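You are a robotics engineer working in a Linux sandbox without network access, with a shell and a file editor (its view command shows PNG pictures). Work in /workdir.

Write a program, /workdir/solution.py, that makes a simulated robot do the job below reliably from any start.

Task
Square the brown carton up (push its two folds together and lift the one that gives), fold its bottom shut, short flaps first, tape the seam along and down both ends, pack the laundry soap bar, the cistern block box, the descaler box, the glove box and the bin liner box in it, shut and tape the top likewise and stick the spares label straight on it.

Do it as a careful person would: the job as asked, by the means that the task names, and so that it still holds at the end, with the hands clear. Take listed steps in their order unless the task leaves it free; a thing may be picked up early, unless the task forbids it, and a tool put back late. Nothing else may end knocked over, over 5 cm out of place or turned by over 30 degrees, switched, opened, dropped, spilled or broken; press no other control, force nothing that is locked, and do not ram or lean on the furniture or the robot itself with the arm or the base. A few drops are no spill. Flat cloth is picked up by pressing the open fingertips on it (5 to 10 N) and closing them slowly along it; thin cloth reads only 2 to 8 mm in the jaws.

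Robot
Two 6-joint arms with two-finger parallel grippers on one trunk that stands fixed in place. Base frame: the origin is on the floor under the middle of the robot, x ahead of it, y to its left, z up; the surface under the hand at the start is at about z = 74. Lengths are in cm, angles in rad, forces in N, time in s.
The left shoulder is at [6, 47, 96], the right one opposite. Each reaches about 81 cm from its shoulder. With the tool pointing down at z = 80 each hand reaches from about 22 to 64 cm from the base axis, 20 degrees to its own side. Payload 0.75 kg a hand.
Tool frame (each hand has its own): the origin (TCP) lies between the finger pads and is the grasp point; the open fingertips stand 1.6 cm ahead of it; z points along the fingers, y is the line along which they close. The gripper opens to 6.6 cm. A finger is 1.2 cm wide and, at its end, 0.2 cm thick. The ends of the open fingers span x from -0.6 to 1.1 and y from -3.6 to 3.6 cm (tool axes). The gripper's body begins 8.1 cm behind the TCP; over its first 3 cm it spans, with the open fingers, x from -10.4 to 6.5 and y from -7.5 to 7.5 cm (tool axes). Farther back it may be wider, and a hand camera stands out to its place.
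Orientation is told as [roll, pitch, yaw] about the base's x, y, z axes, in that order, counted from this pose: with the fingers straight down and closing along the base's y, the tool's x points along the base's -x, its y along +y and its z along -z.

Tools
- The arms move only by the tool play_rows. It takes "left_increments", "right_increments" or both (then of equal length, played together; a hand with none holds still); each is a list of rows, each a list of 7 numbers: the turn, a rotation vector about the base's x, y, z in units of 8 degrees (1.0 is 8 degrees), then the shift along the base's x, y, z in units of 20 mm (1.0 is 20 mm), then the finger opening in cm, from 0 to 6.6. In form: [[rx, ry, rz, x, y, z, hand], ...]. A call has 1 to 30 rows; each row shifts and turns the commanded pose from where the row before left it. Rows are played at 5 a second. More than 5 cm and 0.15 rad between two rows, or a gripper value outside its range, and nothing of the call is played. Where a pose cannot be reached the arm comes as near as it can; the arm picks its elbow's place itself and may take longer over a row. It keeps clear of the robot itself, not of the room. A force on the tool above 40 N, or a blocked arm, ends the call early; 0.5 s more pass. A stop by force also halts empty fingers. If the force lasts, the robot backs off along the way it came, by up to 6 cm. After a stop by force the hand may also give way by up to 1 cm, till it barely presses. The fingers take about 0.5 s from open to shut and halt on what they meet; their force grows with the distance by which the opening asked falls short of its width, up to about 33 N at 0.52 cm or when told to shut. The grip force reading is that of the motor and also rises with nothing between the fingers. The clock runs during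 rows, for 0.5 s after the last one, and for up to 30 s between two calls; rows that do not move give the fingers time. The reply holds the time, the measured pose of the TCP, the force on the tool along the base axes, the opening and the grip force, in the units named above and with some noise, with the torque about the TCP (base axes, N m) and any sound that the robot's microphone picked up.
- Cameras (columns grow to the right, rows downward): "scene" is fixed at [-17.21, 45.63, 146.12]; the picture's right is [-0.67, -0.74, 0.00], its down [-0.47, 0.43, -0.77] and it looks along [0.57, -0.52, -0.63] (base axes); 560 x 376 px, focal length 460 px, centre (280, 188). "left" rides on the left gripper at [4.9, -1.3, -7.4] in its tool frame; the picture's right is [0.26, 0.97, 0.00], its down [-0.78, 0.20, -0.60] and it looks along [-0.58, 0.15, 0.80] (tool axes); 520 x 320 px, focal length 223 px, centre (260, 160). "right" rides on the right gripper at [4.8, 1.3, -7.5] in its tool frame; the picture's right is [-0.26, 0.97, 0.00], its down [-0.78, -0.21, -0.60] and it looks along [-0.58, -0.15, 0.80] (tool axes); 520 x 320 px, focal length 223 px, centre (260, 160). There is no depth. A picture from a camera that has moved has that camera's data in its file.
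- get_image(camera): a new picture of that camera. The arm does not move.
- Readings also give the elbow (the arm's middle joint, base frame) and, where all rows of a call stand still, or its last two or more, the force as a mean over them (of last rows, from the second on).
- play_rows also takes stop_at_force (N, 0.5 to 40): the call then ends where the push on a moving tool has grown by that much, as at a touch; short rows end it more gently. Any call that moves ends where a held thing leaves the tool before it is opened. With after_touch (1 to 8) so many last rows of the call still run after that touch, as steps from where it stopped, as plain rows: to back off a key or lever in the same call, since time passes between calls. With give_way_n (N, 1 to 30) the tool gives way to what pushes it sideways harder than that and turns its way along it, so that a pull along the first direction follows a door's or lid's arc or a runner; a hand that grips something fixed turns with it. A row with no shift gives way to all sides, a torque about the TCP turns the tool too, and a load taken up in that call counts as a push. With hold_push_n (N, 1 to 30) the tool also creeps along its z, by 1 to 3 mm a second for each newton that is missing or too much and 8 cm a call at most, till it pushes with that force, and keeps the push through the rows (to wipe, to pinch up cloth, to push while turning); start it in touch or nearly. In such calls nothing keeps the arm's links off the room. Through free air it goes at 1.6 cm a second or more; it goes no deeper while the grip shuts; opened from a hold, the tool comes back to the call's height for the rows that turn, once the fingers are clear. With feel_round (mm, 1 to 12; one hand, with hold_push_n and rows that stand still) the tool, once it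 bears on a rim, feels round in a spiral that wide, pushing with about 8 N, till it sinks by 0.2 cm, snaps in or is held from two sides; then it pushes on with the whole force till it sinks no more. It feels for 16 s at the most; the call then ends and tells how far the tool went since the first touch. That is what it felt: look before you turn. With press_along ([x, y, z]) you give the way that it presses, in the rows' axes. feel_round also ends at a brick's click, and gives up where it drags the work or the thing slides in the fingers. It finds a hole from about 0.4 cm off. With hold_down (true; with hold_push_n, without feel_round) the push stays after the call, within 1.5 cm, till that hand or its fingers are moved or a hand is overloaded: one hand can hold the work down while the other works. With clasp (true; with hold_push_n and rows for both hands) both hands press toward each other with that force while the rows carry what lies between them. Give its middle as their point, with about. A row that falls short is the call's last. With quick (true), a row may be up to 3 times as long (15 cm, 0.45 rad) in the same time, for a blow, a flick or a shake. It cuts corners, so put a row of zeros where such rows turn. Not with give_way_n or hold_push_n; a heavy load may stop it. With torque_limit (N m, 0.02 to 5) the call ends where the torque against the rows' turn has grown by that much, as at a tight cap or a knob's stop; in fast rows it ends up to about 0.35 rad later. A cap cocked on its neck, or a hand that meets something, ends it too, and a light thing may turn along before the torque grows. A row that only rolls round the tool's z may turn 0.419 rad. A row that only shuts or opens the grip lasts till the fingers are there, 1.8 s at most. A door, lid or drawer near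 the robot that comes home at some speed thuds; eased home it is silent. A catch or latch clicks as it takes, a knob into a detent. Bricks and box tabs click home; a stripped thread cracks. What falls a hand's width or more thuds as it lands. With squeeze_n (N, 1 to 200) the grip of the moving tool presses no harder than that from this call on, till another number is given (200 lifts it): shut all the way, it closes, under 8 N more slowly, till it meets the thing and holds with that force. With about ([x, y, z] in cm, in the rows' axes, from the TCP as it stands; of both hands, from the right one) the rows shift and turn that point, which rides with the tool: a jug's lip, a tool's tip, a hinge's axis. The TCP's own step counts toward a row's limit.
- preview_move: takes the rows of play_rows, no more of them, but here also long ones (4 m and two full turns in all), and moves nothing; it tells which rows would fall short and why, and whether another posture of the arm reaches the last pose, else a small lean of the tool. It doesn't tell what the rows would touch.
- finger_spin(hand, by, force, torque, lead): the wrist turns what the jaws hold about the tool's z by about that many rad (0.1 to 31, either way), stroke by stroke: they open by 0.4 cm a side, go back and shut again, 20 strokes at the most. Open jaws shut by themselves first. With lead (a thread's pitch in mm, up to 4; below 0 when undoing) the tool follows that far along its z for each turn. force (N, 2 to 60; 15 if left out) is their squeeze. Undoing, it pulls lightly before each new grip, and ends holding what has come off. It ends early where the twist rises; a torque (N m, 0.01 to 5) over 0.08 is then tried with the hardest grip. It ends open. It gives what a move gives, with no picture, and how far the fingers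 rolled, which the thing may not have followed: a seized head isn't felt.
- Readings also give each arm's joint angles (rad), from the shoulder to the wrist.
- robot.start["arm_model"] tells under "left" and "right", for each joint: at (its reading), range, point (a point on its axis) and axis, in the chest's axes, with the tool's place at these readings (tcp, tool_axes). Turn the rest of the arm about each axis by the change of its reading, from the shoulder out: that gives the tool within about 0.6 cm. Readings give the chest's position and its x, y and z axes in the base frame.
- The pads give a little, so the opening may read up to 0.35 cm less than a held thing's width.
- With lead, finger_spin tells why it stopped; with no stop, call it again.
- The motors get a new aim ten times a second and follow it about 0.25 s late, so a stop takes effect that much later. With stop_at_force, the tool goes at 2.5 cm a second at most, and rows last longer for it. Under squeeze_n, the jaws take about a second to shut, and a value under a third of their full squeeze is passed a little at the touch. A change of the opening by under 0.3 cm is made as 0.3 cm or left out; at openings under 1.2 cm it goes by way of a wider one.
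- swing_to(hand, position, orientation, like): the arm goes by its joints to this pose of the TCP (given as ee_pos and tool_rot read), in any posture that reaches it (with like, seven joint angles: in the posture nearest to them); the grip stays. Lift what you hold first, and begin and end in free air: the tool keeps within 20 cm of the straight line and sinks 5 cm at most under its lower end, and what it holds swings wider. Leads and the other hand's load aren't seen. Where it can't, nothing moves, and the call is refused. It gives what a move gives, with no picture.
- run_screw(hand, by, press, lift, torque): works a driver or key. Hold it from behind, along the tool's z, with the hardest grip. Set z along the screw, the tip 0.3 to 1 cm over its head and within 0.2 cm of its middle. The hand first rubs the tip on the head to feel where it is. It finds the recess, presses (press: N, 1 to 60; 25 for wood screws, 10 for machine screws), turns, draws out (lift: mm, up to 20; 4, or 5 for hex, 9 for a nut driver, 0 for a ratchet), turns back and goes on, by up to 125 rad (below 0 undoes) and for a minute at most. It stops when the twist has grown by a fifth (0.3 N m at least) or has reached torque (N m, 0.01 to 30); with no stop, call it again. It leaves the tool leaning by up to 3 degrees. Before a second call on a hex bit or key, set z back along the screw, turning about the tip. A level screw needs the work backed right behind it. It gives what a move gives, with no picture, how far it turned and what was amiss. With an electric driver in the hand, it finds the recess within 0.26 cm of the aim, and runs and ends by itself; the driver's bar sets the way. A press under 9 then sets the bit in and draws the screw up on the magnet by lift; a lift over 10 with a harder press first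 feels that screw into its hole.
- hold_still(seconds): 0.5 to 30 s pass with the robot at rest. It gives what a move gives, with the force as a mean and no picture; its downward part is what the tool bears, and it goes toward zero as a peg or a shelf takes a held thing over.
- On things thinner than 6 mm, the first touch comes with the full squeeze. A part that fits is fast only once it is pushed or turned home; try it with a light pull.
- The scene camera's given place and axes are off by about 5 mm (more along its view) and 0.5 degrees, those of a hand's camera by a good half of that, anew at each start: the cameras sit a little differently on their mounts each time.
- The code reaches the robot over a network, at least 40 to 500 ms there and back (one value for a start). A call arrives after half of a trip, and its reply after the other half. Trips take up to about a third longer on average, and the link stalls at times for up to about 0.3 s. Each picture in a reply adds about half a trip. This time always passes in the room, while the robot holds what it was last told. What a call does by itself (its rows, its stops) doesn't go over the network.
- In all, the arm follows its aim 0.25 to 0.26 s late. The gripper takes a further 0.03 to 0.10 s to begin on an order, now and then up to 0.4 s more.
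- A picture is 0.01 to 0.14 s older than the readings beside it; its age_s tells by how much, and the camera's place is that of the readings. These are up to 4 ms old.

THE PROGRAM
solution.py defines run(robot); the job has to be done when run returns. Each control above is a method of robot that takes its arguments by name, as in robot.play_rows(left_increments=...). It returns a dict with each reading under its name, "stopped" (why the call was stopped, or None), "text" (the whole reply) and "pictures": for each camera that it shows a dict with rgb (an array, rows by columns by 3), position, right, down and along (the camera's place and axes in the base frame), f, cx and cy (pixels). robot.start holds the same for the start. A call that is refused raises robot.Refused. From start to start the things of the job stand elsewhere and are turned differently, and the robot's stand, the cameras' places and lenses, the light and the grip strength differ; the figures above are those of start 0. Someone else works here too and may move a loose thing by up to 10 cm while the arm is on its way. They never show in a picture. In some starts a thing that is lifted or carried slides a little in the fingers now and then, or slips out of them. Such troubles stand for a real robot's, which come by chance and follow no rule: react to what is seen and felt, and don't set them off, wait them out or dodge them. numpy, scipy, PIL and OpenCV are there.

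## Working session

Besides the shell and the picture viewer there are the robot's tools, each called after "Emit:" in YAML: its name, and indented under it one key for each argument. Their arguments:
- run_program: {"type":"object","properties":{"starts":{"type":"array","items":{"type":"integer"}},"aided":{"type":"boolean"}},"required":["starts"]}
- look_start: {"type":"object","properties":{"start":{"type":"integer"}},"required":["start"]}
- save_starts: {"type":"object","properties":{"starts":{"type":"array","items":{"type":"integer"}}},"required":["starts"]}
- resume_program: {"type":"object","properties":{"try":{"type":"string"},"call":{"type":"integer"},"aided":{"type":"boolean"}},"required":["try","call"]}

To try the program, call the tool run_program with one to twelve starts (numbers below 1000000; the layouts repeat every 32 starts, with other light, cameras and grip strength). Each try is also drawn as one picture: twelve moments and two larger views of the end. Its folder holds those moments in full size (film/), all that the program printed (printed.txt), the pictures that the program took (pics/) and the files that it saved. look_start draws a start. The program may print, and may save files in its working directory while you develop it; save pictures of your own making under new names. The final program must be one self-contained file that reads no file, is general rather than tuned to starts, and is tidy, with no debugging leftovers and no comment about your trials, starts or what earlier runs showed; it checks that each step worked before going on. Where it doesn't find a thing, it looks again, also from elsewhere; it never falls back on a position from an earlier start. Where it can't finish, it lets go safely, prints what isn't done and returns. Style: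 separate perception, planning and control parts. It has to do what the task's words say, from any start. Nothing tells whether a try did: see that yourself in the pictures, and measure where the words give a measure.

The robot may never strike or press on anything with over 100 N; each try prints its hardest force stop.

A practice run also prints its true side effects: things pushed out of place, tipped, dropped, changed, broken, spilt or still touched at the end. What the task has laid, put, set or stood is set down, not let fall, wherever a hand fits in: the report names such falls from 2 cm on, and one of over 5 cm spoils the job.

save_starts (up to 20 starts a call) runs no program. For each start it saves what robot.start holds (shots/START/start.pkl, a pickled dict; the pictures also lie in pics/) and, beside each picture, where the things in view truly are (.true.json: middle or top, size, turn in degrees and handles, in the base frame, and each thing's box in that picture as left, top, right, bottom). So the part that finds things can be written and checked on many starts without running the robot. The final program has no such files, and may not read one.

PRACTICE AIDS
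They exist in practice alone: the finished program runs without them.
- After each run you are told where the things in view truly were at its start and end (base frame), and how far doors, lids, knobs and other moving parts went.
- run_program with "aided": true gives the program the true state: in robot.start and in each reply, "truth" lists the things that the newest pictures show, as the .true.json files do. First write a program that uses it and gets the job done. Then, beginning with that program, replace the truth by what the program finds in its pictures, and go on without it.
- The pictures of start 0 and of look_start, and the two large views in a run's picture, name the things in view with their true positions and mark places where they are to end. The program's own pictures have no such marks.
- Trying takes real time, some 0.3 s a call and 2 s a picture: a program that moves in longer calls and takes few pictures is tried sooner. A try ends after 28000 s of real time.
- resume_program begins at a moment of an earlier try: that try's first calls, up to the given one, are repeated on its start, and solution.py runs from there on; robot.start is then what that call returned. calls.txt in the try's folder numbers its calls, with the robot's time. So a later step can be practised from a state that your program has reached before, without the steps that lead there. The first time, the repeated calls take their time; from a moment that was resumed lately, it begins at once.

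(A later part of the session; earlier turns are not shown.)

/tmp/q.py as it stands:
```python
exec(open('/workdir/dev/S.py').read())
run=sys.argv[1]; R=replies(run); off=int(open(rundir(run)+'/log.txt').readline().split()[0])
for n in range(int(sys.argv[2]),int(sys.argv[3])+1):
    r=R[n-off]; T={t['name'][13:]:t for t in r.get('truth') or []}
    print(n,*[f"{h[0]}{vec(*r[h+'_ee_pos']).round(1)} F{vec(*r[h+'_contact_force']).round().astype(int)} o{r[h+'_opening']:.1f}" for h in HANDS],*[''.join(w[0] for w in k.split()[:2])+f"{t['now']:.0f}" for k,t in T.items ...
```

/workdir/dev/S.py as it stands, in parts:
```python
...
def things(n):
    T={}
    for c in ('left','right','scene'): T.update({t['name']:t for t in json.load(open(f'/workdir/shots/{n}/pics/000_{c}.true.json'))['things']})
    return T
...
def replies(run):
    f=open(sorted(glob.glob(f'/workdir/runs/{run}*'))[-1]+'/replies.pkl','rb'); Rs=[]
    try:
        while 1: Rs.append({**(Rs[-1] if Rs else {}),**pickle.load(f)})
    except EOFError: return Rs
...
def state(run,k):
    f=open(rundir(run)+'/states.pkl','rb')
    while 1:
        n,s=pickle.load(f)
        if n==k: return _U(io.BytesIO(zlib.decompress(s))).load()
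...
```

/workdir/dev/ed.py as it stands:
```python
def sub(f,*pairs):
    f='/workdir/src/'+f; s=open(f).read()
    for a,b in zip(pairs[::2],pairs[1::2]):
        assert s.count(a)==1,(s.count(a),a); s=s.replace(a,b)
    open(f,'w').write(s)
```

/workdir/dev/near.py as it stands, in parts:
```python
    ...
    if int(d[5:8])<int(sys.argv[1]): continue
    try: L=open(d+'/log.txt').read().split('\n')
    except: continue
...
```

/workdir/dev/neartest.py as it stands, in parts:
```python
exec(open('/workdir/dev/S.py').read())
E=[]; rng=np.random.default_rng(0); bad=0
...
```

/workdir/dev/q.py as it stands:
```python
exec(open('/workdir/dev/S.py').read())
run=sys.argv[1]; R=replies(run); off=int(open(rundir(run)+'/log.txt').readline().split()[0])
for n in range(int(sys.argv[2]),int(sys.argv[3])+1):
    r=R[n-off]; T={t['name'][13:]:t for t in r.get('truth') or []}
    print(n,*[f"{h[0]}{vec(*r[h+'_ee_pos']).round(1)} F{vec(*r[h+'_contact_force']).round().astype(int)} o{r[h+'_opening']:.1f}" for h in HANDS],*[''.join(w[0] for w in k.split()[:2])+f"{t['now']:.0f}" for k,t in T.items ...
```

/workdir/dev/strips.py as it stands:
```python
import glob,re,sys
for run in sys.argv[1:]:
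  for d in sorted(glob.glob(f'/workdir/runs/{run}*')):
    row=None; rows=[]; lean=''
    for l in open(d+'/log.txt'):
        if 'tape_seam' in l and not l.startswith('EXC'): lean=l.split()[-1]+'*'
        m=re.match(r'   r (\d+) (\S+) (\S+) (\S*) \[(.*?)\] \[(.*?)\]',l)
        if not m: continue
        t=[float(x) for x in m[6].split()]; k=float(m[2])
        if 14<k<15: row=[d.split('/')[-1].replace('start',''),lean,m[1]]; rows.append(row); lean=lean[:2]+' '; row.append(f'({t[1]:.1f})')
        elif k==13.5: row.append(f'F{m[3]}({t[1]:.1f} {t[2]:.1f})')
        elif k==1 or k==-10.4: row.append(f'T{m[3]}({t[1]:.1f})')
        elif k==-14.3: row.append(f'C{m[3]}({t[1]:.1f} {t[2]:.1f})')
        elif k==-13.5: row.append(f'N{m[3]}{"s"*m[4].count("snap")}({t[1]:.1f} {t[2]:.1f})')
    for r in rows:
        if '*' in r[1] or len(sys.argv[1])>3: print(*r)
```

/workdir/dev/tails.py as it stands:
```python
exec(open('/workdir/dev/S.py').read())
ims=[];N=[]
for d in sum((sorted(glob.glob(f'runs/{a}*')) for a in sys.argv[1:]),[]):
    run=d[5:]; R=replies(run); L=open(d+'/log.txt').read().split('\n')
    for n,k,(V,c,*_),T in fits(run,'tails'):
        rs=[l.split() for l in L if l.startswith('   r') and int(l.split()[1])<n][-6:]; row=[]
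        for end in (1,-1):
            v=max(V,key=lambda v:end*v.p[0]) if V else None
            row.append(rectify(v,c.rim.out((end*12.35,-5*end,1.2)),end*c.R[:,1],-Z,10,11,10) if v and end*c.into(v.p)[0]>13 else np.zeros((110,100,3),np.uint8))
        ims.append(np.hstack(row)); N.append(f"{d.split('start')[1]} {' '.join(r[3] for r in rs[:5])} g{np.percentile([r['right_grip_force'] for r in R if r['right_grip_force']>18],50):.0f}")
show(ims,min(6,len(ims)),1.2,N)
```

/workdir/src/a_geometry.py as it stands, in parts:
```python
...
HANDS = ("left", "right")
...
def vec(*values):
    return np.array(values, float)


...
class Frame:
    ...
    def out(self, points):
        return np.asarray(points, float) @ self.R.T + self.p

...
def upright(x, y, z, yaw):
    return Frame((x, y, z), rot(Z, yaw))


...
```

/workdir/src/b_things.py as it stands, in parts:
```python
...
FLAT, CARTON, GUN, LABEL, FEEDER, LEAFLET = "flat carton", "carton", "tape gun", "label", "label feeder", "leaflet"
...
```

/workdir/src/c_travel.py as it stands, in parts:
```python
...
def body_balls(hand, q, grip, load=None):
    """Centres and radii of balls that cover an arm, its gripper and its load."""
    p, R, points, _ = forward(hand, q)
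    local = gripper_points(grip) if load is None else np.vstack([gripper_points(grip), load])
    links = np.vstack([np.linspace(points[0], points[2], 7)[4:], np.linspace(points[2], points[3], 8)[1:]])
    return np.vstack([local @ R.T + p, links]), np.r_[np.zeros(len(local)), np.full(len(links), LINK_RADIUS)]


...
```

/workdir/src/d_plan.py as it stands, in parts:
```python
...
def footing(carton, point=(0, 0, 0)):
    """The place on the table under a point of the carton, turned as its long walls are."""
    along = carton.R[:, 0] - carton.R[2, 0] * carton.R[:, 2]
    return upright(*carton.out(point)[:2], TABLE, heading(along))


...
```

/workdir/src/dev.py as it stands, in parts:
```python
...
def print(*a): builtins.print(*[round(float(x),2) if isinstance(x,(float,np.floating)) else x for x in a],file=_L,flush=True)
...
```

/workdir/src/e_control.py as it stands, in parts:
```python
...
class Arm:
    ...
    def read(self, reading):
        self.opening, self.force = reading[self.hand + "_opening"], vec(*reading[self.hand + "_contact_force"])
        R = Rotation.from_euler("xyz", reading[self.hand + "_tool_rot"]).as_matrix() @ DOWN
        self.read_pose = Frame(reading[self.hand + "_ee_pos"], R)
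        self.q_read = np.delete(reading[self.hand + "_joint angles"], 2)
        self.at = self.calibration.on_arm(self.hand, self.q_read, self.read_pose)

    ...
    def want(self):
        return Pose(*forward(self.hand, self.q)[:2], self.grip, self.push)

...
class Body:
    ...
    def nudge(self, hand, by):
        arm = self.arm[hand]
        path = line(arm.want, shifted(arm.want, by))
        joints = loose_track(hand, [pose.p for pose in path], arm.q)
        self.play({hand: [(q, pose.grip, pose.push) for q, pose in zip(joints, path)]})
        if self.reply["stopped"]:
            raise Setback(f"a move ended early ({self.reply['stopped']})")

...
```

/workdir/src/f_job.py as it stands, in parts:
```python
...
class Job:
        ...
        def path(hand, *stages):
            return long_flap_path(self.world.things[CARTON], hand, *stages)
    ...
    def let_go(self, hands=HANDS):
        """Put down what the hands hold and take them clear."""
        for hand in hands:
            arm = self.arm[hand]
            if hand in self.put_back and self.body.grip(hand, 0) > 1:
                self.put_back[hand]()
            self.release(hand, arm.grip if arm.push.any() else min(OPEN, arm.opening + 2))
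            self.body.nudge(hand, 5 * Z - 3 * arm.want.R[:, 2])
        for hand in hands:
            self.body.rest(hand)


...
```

```bash
cd /workdir && export OMP_NUM_THREADS=1; for s in 129 131; do grep -B2 -A3 "STEP 2$" runs/166_start$s/log.txt | cut -c1-120; done; grep -l "meet the robot" runs/1[2-6]*/log.txt; cat > /tmp/a.py <<'E'
exec(open('/workdir/dev/S.py').read())
import re
for d in sorted(glob.glob('runs/166_*')+glob.glob('runs/161_*')+glob.glob('runs/164_*')):
    L=open(d+'/log.txt').read(); m=re.search(r'(\d+) STEP 2\n',L)
    if not m: continue
    n=int(m[1]); R=replies(d[5:]); o=53 if '164' in d else 0
    J,T=state(d[5:],n); c=J.world.things[CARTON]
    print(d[5:],c.p,round(footing(c).yaw),*[(vec(*R[k-o]['right_ee_pos']).round(1)) for k in (n+2,n+3)],vec(*R[n+2-o]['right_joint angles']))
E
python3 /tmp/a.py; grep -n "def standing_up" -A14 src/d_plan.py
```

```text
   w 121 58 a35.19 h62.6 -0.41 -0.08
   c 134 5 (37.0 -20.1 90) sh-3 [0 0 1 1] e[-0.5 -0.2  0.1] y-90.0 lw89
134 STEP 2
134 stand_up
134 carry
  ! 137 ["right hand out of reach, approached as far as the arm can: row 6 (row 6: the arm would meet the robot's body; 
   w 109 58 a35.16 h63.0 -0.56 -0.05
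   c 122 5 (36.6 -15.7 91) sh-3 [ 0  0  0 -2] e[-0.4 -0.3  0. ] y-90.0 lw88
122 STEP 2
122 stand_up
122 carry
  ! 125 ["right hand out of reach, approached as far as the arm can: row 6 (row 6: the arm would meet the robot's body; 
runs/134_start47/log.txt
runs/145_start75/log.txt
runs/164_start112/log.txt
runs/166_start129/log.txt
runs/166_start131/log.txt
161_start113 [ 37.28 -15.96  82.9 ] 90 [ 19.8 -16.9  93. ] [ 25.8 -17.1  91.7] [ 1.77  0.46  0.    2.26 -1.37  1.66  1.18]
161_start114 [ 37.8  -12.38  82.9 ] 91 [ 20.9 -15.2  93.1] [ 26.7 -13.7  91.9] [ 1.74  0.41  0.    2.4  -1.66  1.56  1.28]
161_start115 [ 37.82 -24.42  82.9 ] 90 [ 19.9 -24.9  92.8] [ 25.9 -24.8  91.5] [ 1.84  0.35  0.    2.58 -1.33  1.62  1.29]
161_start116 [ 37.74 -12.76  82.9 ] 90 [ 20.6 -16.4  93. ] [ 26.4 -14.6  91.8] [ 1.75  0.39  0.    2.45 -1.65  1.55  1.27]
161_start117 [ 37.74 -15.97  82.9 ] 90 [ 20.4 -16.9  92.8] [ 26.4 -17.2  92. ] [ 1.75  0.47  0.    2.25 -1.38  1.66  1.09]
161_start118 [37.41 -6.92 82.9 ] 90 [20.1 -9.8 92.2] [25.8 -8.4 91. ] [ 1.73  0.49  0.    2.18 -1.62  1.5   1.09]
161_start119 [ 38.04 -18.94  82.9 ] 90 [ 21.5 -20.9  93.8] [ 27.6 -21.   92.9] [ 1.73  0.42  0.    2.39 -1.39  1.7   1.18]
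161_start121 [ 38.09 -18.62  82.9 ] 90 [ 20.  -18.3  93. ] [ 26.  -18.4  91.8] [ 1.78  0.44  0.    2.33 -1.39  1.66  1.25]
161_start122 [ 37.14 -24.05  82.9 ] 90 [ 19.2 -23.2  93.4] [ 24.9 -23.1  92.6] [ 1.85  0.38  0.    2.52 -1.35  1.67  1.32]
161_start123 [ 37.29 -11.87  82.9 ] 90 [ 19.3 -13.3  93.4] [ 25.2 -12.   92.4] [ 1.77  0.42  0.    2.38 -1.71  1.56  1.17]
164_start112 [ 36.9  -27.93  82.9 ] 87 [ 19.  -35.   92.8] [ 19.  -35.   92.8] [ 1.93  0.31  0.    2.72 -0.96  1.63  1.46]
166_start124 [ 37.53 -24.67  82.9 ] 90 [ 20.4 -27.7  93.4] [ 26.3 -28.   92.1] [ 1.84  0.33  0.    2.62 -1.26  1.65  1.38]
166_start125 [ 40.69 -19.75  82.9 ] 90 [ 23.3 -21.6  93. ] [ 29.2 -21.3  91.8] [ 1.67  0.4   0.    2.42 -1.42  1.62  1.23]
166_start126 [ 34.63 -26.97  82.9 ] 89 [ 16.9 -28.4  92. ] [ 23.2 -28.3  91. ] [ 2.01  0.36  0.    2.61 -1.1   1.63  1.42]
166_start127 [ 37.15 -25.49  82.9 ] 89 [ 19.3 -26.7  93.2] [ 25.1 -26.8  92. ] [ 1.89  0.35  0.    2.61 -1.26  1.65  1.45]
166_start128 [ 34.66 -14.2   82.9 ] 91 [ 17.3 -16.7  92.5] [ 23.3 -16.8  91.2] [ 1.84  0.48  0.    2.2  -1.27  1.69  1.1 ]
166_start129 [ 37.01 -20.13  82.9 ] 90 [ 18.6 -19.7  91.7] [ 23.7 -19.9  90.9] [ 1.84  0.43  0.    2.38 -1.33  1.61  1.34]
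166_start130 [ 37.52 -14.47  82.9 ] 89 [ 19.6 -16.2  94.4] [ 25.2 -14.6  93.5] [ 1.79  0.39  0.    2.46 -1.68  1.63  1.25]
166_start131 [ 36.59 -15.75  82.9 ] 91 [ 19.  -17.1  92.2] [ 24.7 -17.1  90.9] [ 1.8   0.47  0.    2.24 -1.32  1.65  1.13]
166_start132 [ 37.32 -18.12  82.9 ] 90 [ 19.4 -17.8  93. ] [ 25.7 -18.   91.9] [ 1.8   0.44  0.    2.33 -1.4   1.65  1.22]
166_start133 [37.91 -3.79 82.9 ] 90 [20.  -6.5 91.9] [25.9 -4.8 91.3] [ 1.72  0.54  0.    2.09 -1.68  1.47  1.08]
166_start134 [ 37.64 -14.93  82.9 ] 91 [ 19.8 -17.5  92.4] [ 25.4 -16.2  91.2] [ 1.79  0.38  0.    2.48 -1.6   1.54  1.3 ]
166_start135 [ 40.57 -17.98  82.9 ] 90 [ 23.4 -21.4  92.6] [ 29.3 -20.   91.5] [ 1.67  0.35  0.    2.59 -1.67  1.55  1.38]
128:def standing_up(bed, goal, lean):
129-    """From the tube lying on its bed to the tube on end at the goal."""
130-    yaw, over = bed.yaw % 180, bed.p + 23 * Z
131-    keys = [(*bed.p + 9 * Z, yaw, 90), (*bed.p + 14 * Z, yaw, 85), (*over, yaw - 10, 45), (*over, yaw - 45, 5),
132-            (*goal.p + 23 * Z, goal.yaw, 0), (*goal.p + (WALL / 2 + FLAP + 0.2) * Z, goal.yaw, 0)]
133-    return sweep(carry_pose, [(*key, 0, lean, 0) for key in keys])
134-
135-
136-def short_flap_paths(carton, end, most):
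137-    """By stages: pinch the near (-1) or far (1) flap, bend it in by `most`, and let it spring back.
138-
139-    The fingers open only when the flap is nearly level: a flap that is merely pushed shoves the light carton along.
140-    """
141-    outward, first = end * np.cross(carton.across, Z), 25 * (end > 0)
142-
```

```bash
cd /workdir && export OMP_NUM_THREADS=1; cat > /tmp/a.py <<'E'
exec(open('/workdir/dev/S.py').read())
import re
for d in sorted(glob.glob('runs/166_*')):
    L=open(d+'/log.txt').read(); m=re.search(r'(\d+) STEP 2\n',L)
    n=int(m[1]); R=replies(d[5:]); r=R[n+3]
    B=[body_balls(h,np.delete(r[h+'_joint angles'],2),6.6) for h in HANDS]
    print(d[5:],vec(*r['left_ee_pos']),vec(*r['right_ee_pos']),vec(*r['right_joint angles']),r['right_elbow'],(cdist(B[0][0],B[1][0])-B[0][1][:,None]-B[1][1]).min().round(1),vec(*r['right_tool_rot']))
E
python3 /tmp/a.py; grep -n "def watch_poses" -A8 src/d_plan.py; python3 dev/q.py 166_start131 123 132; grep "meet the robot" runs/134_start47/log.txt runs/145_start75/log.txt | cut -c1-220
```

```text
166_start124 [ 33.85   1.45 106.8 ] [ 26.31 -27.98  92.09] [ 1.55  0.39  0.    2.64 -1.52  1.59  1.44] [6.29, -30.19, 121.51] 24.3 [-1.59  0.01  1.51]
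166_start125 [ 40.08   6.71 104.6 ] [ 29.25 -21.3   91.8 ] [ 1.45  0.45  0.    2.4  -1.63  1.55  1.27] [8.21, -28.81, 120.52] 24.6 [-1.57  0.    1.51]
166_start126 [ 33.26  -1.25 105.82] [ 23.2  -28.34  90.97] [ 1.71  0.39  0.    2.66 -1.39  1.55  1.5 ] [3.6, -30.28, 121.51] 24.3 [-1.54 -0.02  1.53]
166_start127 [ 33.5    0.79 104.91] [ 25.13 -26.78  91.99] [ 1.61  0.38  0.    2.64 -1.53  1.58  1.53] [5.3, -30.31, 121.59] 23.1 [-1.58 -0.08  1.57]
166_start128 [ 39.3   12.01 105.15] [ 23.31 -16.79  91.19] [ 1.66  0.5   0.    2.23 -1.43  1.6   1.14] [4.4, -27.39, 119.4] 29.5 [-1.54  0.03  1.51]
166_start129 [ 40.61   6.14 105.85] [ 23.72 -19.89  90.87] [ 1.66  0.45  0.    2.41 -1.5   1.55  1.38] [4.49, -28.71, 120.43] 29.5 [-1.53 -0.09  1.59]
166_start130 [ 39.42  11.36 105.87] [ 25.24 -14.59  93.49] [ 1.56  0.44  0.    2.42 -1.88  1.56  1.26] [6.09, -28.89, 120.6] 27.0 [-1.65  0.04  1.86]
166_start131 [ 40.46  10.38 105.15] [ 24.72 -17.08  90.89] [ 1.61  0.5   0.    2.26 -1.49  1.57  1.17] [5.21, -27.3, 119.39] 28.8 [-1.54  0.03  1.54]
166_start132 [ 40.37   7.62 105.86] [ 25.7  -17.96  91.87] [ 1.58  0.46  0.    2.36 -1.6   1.57  1.26] [5.8, -28.31, 120.21] 27.6 [-1.58 -0.02  1.61]
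166_start133 [ 29.56  22.61 105.26] [25.9  -4.8  91.29] [ 1.55  0.57  0.    2.04 -1.83  1.38  1.1 ] [6.52, -25.69, 118.0] 24.2 [-1.53 -0.04  1.86]
166_start134 [ 39.89  11.56 105.68] [ 25.39 -16.18  91.21] [ 1.57  0.44  0.    2.45 -1.82  1.49  1.33] [6.1, -28.89, 120.7] 29.4 [-1.55 -0.01  1.83]
166_start135 [ 40.8    8.76 106.96] [ 29.33 -20.02  91.53] [ 1.41  0.41  0.    2.53 -1.92  1.49  1.39] [8.79, -29.79, 121.11] 29.7 [-1.56 -0.01  1.77]
495:def watch_poses(hand, target):
496-    """Poses that see the whole carton from the hand's side and are out of the other hand's way."""
497-    return [gaze(hand, vec(x, target[1], 110) + 32 * SIDE[hand], target) for x in (46, 26, 40, 32)]
498-
499-
500-def survey_poses(hand):
501-    """Looks over the hand's half of the table, in postures that differ in every joint."""
502-    mirror = vec(1, SIDE[hand][1], 1)
503-    return [gaze(hand, mirror * eye, mirror * target, mirror[1] * spin) for eye, target, spin in (
123 l[ 40.5  10.4 105.2] F[-7  4 -2] o6.6 r[ 18.3 -27.2  99.4] F[4 6 0] o6.6 lw88 [49.8, 27.4, 81.5]
124 l[ 40.5  10.4 105.2] F[-6  3 -2] o6.6 r[ 19.  -17.1  92.2] F[1 0 3] o6.6 lw88 [49.8, 27.4, 81.5]
125 l[ 40.5  10.4 105.2] F[-7  5 -3] o6.6 r[ 24.7 -17.1  90.9] F[-1  1  2] o6.6 lw88 [49.8, 27.4, 81.5]
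126 l[ 40.5  10.4 105.2] F[-10   5  -4] o6.6 r[ 24.7 -17.1  90.9] F[0 1 3] o6.6 lw88 [49.8, 27.4, 81.5]
127 l[ 41.6  11.8 112.4] F[-11   6  -6] o6.6 r[ 24.7 -17.1  90.9] F[0 1 2] o6.6 lw88 [49.8, 27.4, 81.5]
128 l[ 41.6  11.9 112.5] F[-12   6  -6] o6.6 r[ 24.7 -17.1  90.9] F[-1  1  3] o6.6 lw88 [49.8, 27.4, 81.5]
129 l[ 41.6  11.9 112.5] F[-12   6  -6] o6.6 r[ 21.8 -17.1  95.7] F[ 2 -1 -7] o6.6 lw87 [49.8, 27.4, 81.5]
130 l[ 30.4  46.4 104.2] F[6 0 2] o6.6 r[ 21.8 -17.2  95.7] F[ 1 -1 -6] o6.6 lw87 [49.8, 27.4, 81.5]
131 l[ 30.4  46.4 104.2] F[ 6 -1  4] o6.6 r[ 30.5 -37.   99.8] F[ 0 -1 -4] o6.6 lw81 [49.0, -53.0, 76.9]
132 l[ 30.4  46.4 104.2] F[5 0 3] o6.6 r[ 30.4 -45.2 104.4] F[ 0  0 -2] o6.6 lw81 [49.0, -53.0, 76.9]
runs/134_start47/log.txt:  ! 970 ["left hand out of reach, approached as far as the arm can: row 14 (row 14: the arm would meet the robot's body; short by 0.4 cm and 0.0 rad)"]
runs/134_start47/log.txt:  ! 971 ["left hand out of reach, approached as far as the arm can: row 1 (row 1: the arm would meet the robot's body; short by 0.9 cm and 0.017 rad)"]
runs/145_start75/log.txt:  ! 266 ["right hand out of reach, approached as far as the arm can: row 20 (row 20: the arm would meet the robot's body; short by 0.8 cm and 0.052 rad)"]
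runs/145_start75/log.txt:  ! 273 ["right hand out of reach, approached as far as the arm can: row 23 (row 23: the arm would meet the robot's body; short by 0.5 cm and 0.035 rad)"]
```

```bash
cd /workdir && export OMP_NUM_THREADS=1; cat > /tmp/a.py <<'E'
exec(open('/workdir/dev/S.py').read())
seen=0
for d in sorted(glob.glob('runs/*'))[::-1]:
    if not os.path.exists(d+'/replies.pkl') or not os.path.exists(d+'/log.txt') or 'out of reach' not in open(d+'/log.txt').read(): continue
    for k,r in enumerate(replies(d[5:])):
        if 'out of reach' in r['text']:
            print(d[5:],k,[l for l in r['text'].split('\n') if 'out of reach' in l][0][:420]); seen+=1
    if seen>14: break
E
python3 /tmp/a.py
```

```text
166_start131 125 right hand out of reach, approached as far as the arm can: row 6 (row 6: the arm would meet the robot's body; short by 0.3 cm and 0.0 rad)
166_start129 137 right hand out of reach, approached as far as the arm can: row 6 (row 6: the arm would meet the robot's body; short by 0.8 cm and 0.0 rad)
164_start112 133 right hand out of reach, approached as far as the arm can: row 1 (row 1: the arm would meet the robot's body; short by 0.6 cm and 0.087 rad)
164_start112 136 right hand out of reach, approached as far as the arm can: row 1 (row 1: the arm would meet the robot's body; short by 0.3 cm and 0.017 rad)
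151_start104 716 left hand out of reach, approached as far as the arm can: row 14 (row 14: the arm can't take that pose from this posture; short by 0.5 cm and 0.07 rad)
148_start87 712 left hand out of reach, approached as far as the arm can: row 11 (row 11: joint 4 at its end (1 is at the shoulder); short by 0.3 cm and 0.052 rad)
148_start83 685 left hand out of reach, approached as far as the arm can: row 13 (row 13: joint 6 at its end (1 is at the shoulder); short by 0.4 cm and 0.105 rad)
148_start79 649 left hand out of reach, approached as far as the arm can: row 12 (row 12: joint 6 at its end (1 is at the shoulder); short by 0.5 cm and 0.105 rad)
148_start78 678 left hand out of reach, approached as far as the arm can: row 14 (row 14: joint 6 at its end (1 is at the shoulder); short by 0.3 cm and 0.052 rad)
145_start75 266 right hand out of reach, approached as far as the arm can: row 20 (row 20: the arm would meet the robot's body; short by 0.8 cm and 0.052 rad)
145_start75 273 right hand out of reach, approached as far as the arm can: row 23 (row 23: the arm would meet the robot's body; short by 0.5 cm and 0.035 rad)
145_start70 658 left hand out of reach, approached as far as the arm can: row 15 (row 15: joint 6 at its end (1 is at the shoulder); short by 0.3 cm and 0.052 rad)
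140_start52 225 right hand out of reach, approached as far as the arm can: row 3 (row 3: the arm can't take that pose from this posture; short by 1.5 cm and 0.07 rad)
138_start59 657 left hand out of reach, approached as far as the arm can: row 10 (row 10: the arm can't take that pose from this posture; short by 0.6 cm and 0.105 rad)
134_start54 668 left hand out of reach, approached as far as the arm can: row 8 (row 8: the arm can't take that pose from this posture; short by 0.3 cm and 0.052 rad)
```

```bash
cd /workdir && PYTHONPATH=dev python3 - <<'E'
from ed import sub
sub('d_plan.py','''    """From the tube lying on its bed to the tube on end at the goal."""
    yaw, over = bed.yaw % 180, bed.p + 23 * Z
    keys = [(*bed.p + 9 * Z, yaw, 90), (*bed.p + 14 * Z, yaw, 85), (*over, yaw - 10, 45), (*over, yaw - 45, 5),
''','''    """From the tube lying on its bed to the tube on end at the goal. The hand points down a little, to clear the platform."""
    yaw, over = bed.yaw % 180, bed.p + 23 * Z
    first = upright(*bed.p, yaw).out((0, 0.63, 8.8))
    keys = [(*first, yaw, 86), (*bed.p + 14 * Z, yaw, 85), (*over, yaw - 10, 45), (*over, yaw - 45, 5),
''')
sub('f_job.py','''            self.body.nudge(hand, 5 * Z - 3 * arm.want.R[:, 2])
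''','''            self.body.nudge(hand, Z - 6 * arm.want.R[:, 2])
            self.body.nudge(hand, 3 * Z)
''')
E
dev/all 166_start129 134 2 3
```

```text
(no output)
```

Emit:
resume_program:
  try: "166_start129"
  call: 134
  aided: true

```text
start 129: the program ran to its end; ended at 457 s after 17 calls; force stops 0; side effects: none; picture: runs/167_start129/film.png
truly, at the start (base frame, cm): brown carton middle [38.5, -7.5, 74.2], turned -90.0 degrees; laundry soap bar middle [30.0, 10.5, 75.7], turned -2.0 degrees; brown carton inside top [33.8, -7.5, 82.8], turned -90.0 degrees; cistern block box middle [28.0, 22.9, 75.5], turned -54.0 degrees; descaler box middle [39.0, 29.9, 75.8], turned -53.0 degrees; glove box middle [30.0, -42.8, 75.9], turned 1.0 degrees; bin liner box middle [45.0, -42.8, 76.0], turned -2.0 degrees; spares label middle [47.0, 18.0, 81.5], turned -90.0 degrees; label feeder middle [49.6, 18.0, 77.7], turned -90.0 degrees; brown carton back wall middle [38.5, -24.5, 75.2], turned to 178.0 degrees (shut 90.0, open 0.0); brown carton right wall middle [38.5, -28.0, 74.5], turned to 2.0 degrees (shut 90.0, open 0.0); brown carton left bottom flap middle [29.3, -4.0, 74.9], turned to 0.0 degrees (shut 90.0, open 0.0); brown carton back top flap middle [48.1, -24.5, 75.2], turned to 0.0 degrees (shut 90.0, open 0.0); brown carton left wall middle [38.5, -4.0, 74.9], turned to 2.0 degrees (shut 90.0, open 0.0); brown carton back bottom flap middle [28.9, -24.5, 75.2], turned to 0.0 degrees (shut 90.0, open 0.0); brown carton right top flap middle [47.7, -28.0, 74.5], turned to -0.0 degrees (shut 90.0, open 0.0)
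truly, at the end (base frame, cm): brown carton middle [36.5, 2.3, 87.9], turned -179.0 degrees; laundry soap bar middle [30.5, 38.4, 75.7], turned 40.0 degrees; cistern block box middle [28.0, 22.9, 75.5], turned -54.0 degrees; glove box middle [30.0, -42.8, 75.9], turned 1.0 degrees; bin liner box middle [58.5, -44.1, 76.0], turned -27.0 degrees; spares label middle [47.0, 18.0, 81.5], turned -90.0 degrees; brown carton front bottom flap middle [36.5, 2.3, 97.5], turned to 0.2 degrees (shut 90.0, open 0.0); brown carton back bottom flap middle [36.3, -15.0, 97.5], turned to -0.0 degrees (shut 90.0, open 0.0); brown carton back wall middle [36.3, -15.0, 87.9], turned to 91.8 degrees (shut 90.0, open 0.0); brown carton right bottom flap middle [24.2, -6.5, 97.1], turned to -0.0 degrees (shut 90.0, open 0.0); brown carton right wall middle [24.2, -6.5, 87.9], turned to 88.2 degrees (shut 90.0, open 0.0); brown carton left bottom flap middle [48.6, -6.2, 97.1], turned to -0.0 degrees (shut 90.0, open 0.0); brown carton back top flap middle [36.3, -15.0, 78.3], turned to 0.1 degrees (shut 90.0, open 0.0); brown carton front top flap middle [36.5, 2.3, 78.3], turned to 1.2 degrees (shut 90.0, open 0.0); label feeder middle [49.6, 18.0, 77.7], turned -90.0 degrees; brown carton right top flap middle [24.2, -6.5, 78.7], turned to -0.0 degrees (shut 90.0, open 0.0)
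truly, parts that move: brown carton back wall turns from 90 (shut) to 0 (open) degrees: 178 at the start, 45 to 178 on the way, 91.8 at the end; brown carton right wall turns from 90 (shut) to 0 (open) degrees: 2 at the start, 2 to 135 on the way, 88.2 at the end; brown carton left bottom flap turns from 90 (shut) to 0 (open) degrees: 0 at the start, 0 to 0 on the way, -0 at the end; brown carton back top flap turns from 90 (shut) to 0 (open) degrees: 0 at the start, 0 to 0.1 on the way, 0.1 at the end; brown carton left wall turns from 90 (shut) to 0 (open) degrees: 2 at the start, 2 to 135 on the way, 88.2 at the end; brown carton back bottom flap turns from 90 (shut) to 0 (open) degrees: 0 at the start, -1.4 to 0.1 on the way, -0 at the end; brown carton right top flap turns from 90 (shut) to 0 (open) degrees: -0 at the start, -0 to -0 on the way, -0 at the end; brown carton front bottom flap turns from 90 (shut) to 0 (open) degrees: 0 at the start, 0 to 0.2 on the way, 0.2 at the end
```

```bash
cd /workdir && export OMP_NUM_THREADS=1; dev/l 150; python3 dev/q.py 167 2 8; python3 dev/strips.py 166; python3 dev/tails.py 166 >/dev/null; grep -h " L \|   in .*bin" runs/166*/log.txt
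```

```text
/workdir/runs/167_start129 151 456.5 s get_image
134 STEP 2
134 stand_up
134 carry
   c 151 5 (35.9 -6.2 1) sh-2 [0 0 0 0] e[-0.5  0.1 -0.2] y-179.0 lw88
DONE
166_124 78* 250 (0.0) F3(0.4 -0.5) T6(0.1) T5(0.0) C0(-0.5 -0.8) N2(0.5 -5.4)
166_124 66* 628 (0.5) F3(0.8 -0.9) T4(0.7) T5(0.7) C1(0.1 -0.8) N3s(-1.0 -5.4)
166_125 78* 234 (-0.3) F3(-0.0 -0.8) T6(0.5) T5(0.2) C0(-0.7 -0.7) N2(1.1 -5.2)
166_125 66* 603 (0.3) F3(0.5 -0.3) T4(0.6) T6(0.6) C0(0.3 -0.6) N2(0.2 -4.7)
166_126 78* 280 (0.0) F3(0.6 -0.3) T4(-0.2) T5(0.3) C1(-0.3 -1.0) N2(-0.1 -4.8)
166_126 66* 689 (0.1) F2(0.3 0.2) T5(-0.3) T5(0.2) C1(-0.0 -0.8) N3(-0.5 -4.3)
166_127 78* 271 (-0.1) F3(0.1 -0.4) T4(0.3) T5(0.4) C0(-0.2 -0.9) N2(0.5 -4.2)
166_127 66* 647 (0.4) F3(0.7 -0.4) T4(-0.1) T6(-0.0) C0(-0.5 -0.8) N3(0.6 -4.2)
166_128 78* 218 (0.4) F3(-0.5 -0.7) T4(-0.3) T5(-0.3) C0(-1.3 -0.3) N2(0.3 -6.0)
166_128 66* 666 (0.4) F2(0.2 -0.6) T4(0.5) T5(0.8) C1(0.4 -0.5) N2s(-0.6 -5.4)
166_130 78* 236 (-0.4) F3(0.8 -0.1) T4(-0.7) T5(-0.4) C0(-0.9 -0.4) N2(0.5 -3.8)
166_130 66* 599 (0.4) F3(-0.2 0.5) T4(-0.4) T6(-0.1) C0(-0.6 -0.4) N3(0.4 -3.7)
166_132 78* 278 (-0.3) F3(-0.6 -0.7) T4(-0.4) T5(-0.3) C0(-0.1 -0.8) N1(0.0 -6.3)
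166_132 66* 668 (0.0) F2(0.4 -0.5) T4(0.4) T6(0.3) C0(0.0 -0.3) N3s(-1.0 -4.9)
166_133 78* 238 (-0.0) F3(-0.1 -0.5) T5(-0.3) T5(0.2) C0(-0.5 -1.3) N2(0.3 -4.8)
166_133 66* 603 (0.1) F3(0.5 -0.3) T4(-0.3) T6(0.1) C0(-0.3 -1.0) N3(-1.0 -4.4)
166_134 78* 268 (0.7) F3(0.8 -0.4) T4(-0.5) T6(-0.4) C0(-0.8 -1.1) N2(0.4 -4.4)
166_134 66* 643 (0.2) F3(0.1 -0.4) T4(0.6) T6(0.6) C0(0.3 -0.5) N3(-1.4 -4.5)
166_135 78* 243 (-0.2) F3(-0.5 -0.5) T4(-0.3) T6(0.3) C0(0.2 -0.9) N3(1.1 -4.3)
166_135 66* 722 (0.4) F3(0.2 0.4) T3(1.1) T5(1.5) C1(1.0 -0.3) N3(0.8 -3.8)
   in lau[ 6.2 -5.6  2.4]0 cis[-5.7 -5.8  2.2]0 des[7.3 1.  2.5]1 glo[-5.4  6.   2.6]0 bin[-4.9  0.2  2.7]-1
   L (40.4 -3.4 -3) e(0.3 0.1 -1)
   in lau[ 5.8 -5.7  2.4]0 cis[-6.  -5.3  2.2]1 des[6.1 0.8 2.5]-1 glo[-5.6  6.   2.7]0 bin[-4.5  0.2  2.7]0
   L (40.1 -3.6 -1) e(0.4 -0.3 -1)
   in lau[ 6.  -5.6  2.4]3 cis[-5.8 -5.5  2.2]-2 des[6.1 0.8 2.5]-2 glo[-5.5  6.   2.7]0 bin[-4.5  0.1  2.7]-1
   L (40.9 -2.8 -5) e(-0.6 -0.4 -1)
   in lau[ 5.8 -5.8  2.4]1 cis[-6.  -5.6  2.2]1 des[6.3 0.8 2.5]1 glo[-5.7  6.1  2.6]0 bin[-4.5  0.3  2.7]0
   L (40.1 -5.5 -4) e(0.5 -0.1 -1)
   in lau[ 5.7 -5.6  2.4]0t1 cis[-5.8 -5.7  2.2]1t1 des[6.3 0.7 2.6]0t1 glo[-5.3  6.   2.8]0t1 bin[-4.8  0.   2.8]0t1
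   L (40.0 -3.6 -5) e(0.1 -0.3 -2)
   in lau[ 6.  -5.1  2.5]3t1 cis[-5.7 -5.7  2.2]0t1 des[6.9 1.  2.6]3t1 glo[-5.4  6.   2.8]0t1 bin[-4.6  0.   2.8]1t1
   L (40.4 -3.6 -5) e(1.0 0.3 -1)
   in lau[ 6.3 -5.7  2.4]1 cis[-5.8 -5.7  2.2]1 des[7.  0.8 2.6]2 glo[-5.6  6.   2.7]-1 bin[-4.8 -0.1  2.8]0
   L (40.3 -3.8 -3) e(-0.1 -0.2 -1)
   in lau[ 5.7 -5.6  2.4]3 cis[-6.2 -6.   2.2]1 des[6.4 0.9 2.5]0 glo[-5.9  6.   2.6]0 bin[-4.6 -0.1  2.7]0
   L (39.9 -4.0 -1) e(-0.6 -0.2 -1)
   in lau[ 6.1 -5.6  2.4]0 cis[-6.2 -5.5  2.2]1 des[6.7 0.6 2.6]-1 glo[-5.7  6.   2.7]0 bin[-4.3  0.2  2.7]-1
   L (41.0 -3.4 -4) e(0.3 -0.2 -2)
   in lau[ 5.8 -5.9  2.4]0 cis[-5.8 -5.7  2.2]0 des[6.5 0.7 2.6]0 glo[-5.8  6.   2.7]0 bin[-4.4  0.2  2.8]0
   L (40.7 -3.2 -5) e(0.2 -0.0 -0)Traceback (most recent call last):
  File "/workdir/dev/q.py", line 4, in <module>
    r=R[n-off]; T={t['name'][13:]:t for t in r.get('truth') or []}
      ~^^^^^^^
IndexError: list index out of range
```

```bash
cd /workdir; python3 dev/q.py 167 136 141; grep -n "first = upright" src/d_plan.py; grep -n "6 \* arm.want.R" src/f_job.py
```

```text
136 l[ 40.6   6.1 105.8] F[-12   7  -4] o6.6 r[ 18.5 -19.6  93. ] F[-1  2  1] o6.6 lw89 [47.0, 18.0, 81.5]
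137 l[ 40.6   6.1 105.8] F[-11   7  -4] o6.6 r[ 24.4 -19.9  91.3] F[-1  2  3] o6.6 lw89 [47.0, 18.0, 81.5]
138 l[ 40.6   6.1 105.8] F[-11   8  -4] o6.6 r[ 24.5 -19.9  91.3] F[0 0 1] o0.2 lw89 [47.0, 18.0, 81.5]
139 l[ 40.6   6.1 105.8] F[-11   8  -4] o6.6 r[ 39.6 -21.2 111.7] F[-5 -6 -7] o0.2 lw88 [47.0, 18.0, 81.5]
140 l[ 40.6   6.1 105.8] F[-10   7  -4] o6.6 r[ 35.4 -14.3  99.9] F[3 2 9] o0.2 lw88 [47.0, 18.0, 81.5]
141 l[ 40.6   6.1 105.8] F[-12   8  -4] o6.6 r[ 35.3 -14.2  99.6] F[1 1 3] o3.0 lw88 [47.0, 18.0, 81.5]
131:    first = upright(*bed.p, yaw).out((0, 0.63, 8.8))
518:            self.body.nudge(hand, Z - 6 * arm.want.R[:, 2])
```

View /workdir/v/a.png

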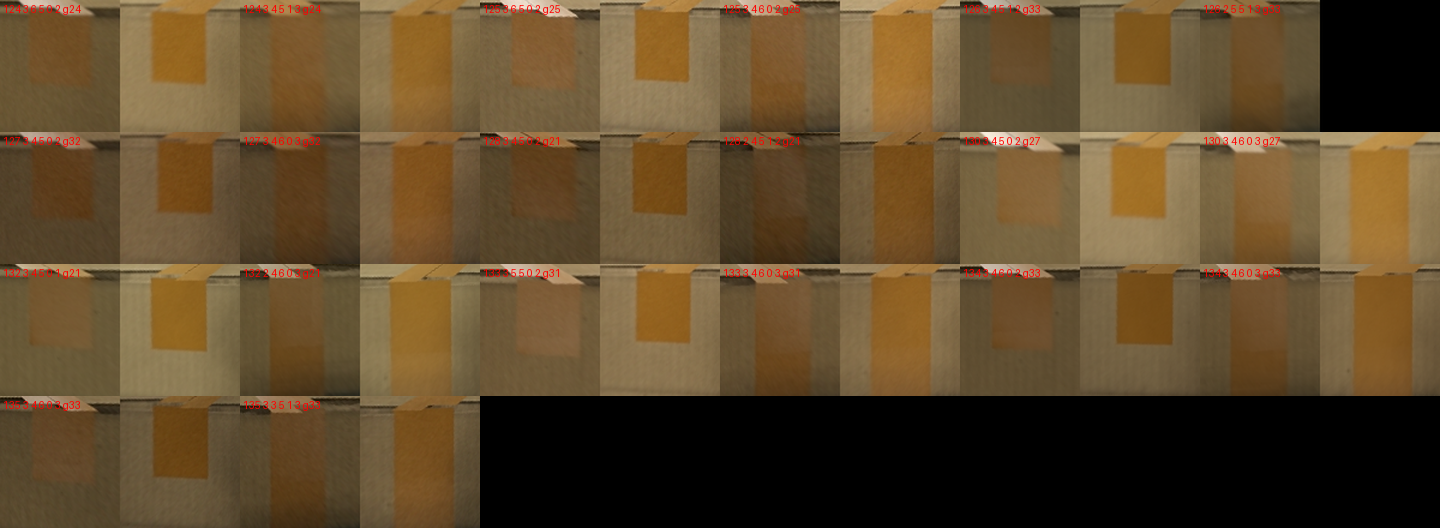

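```bash
cd /workdir && dev/all
```

```text
(no output)
```

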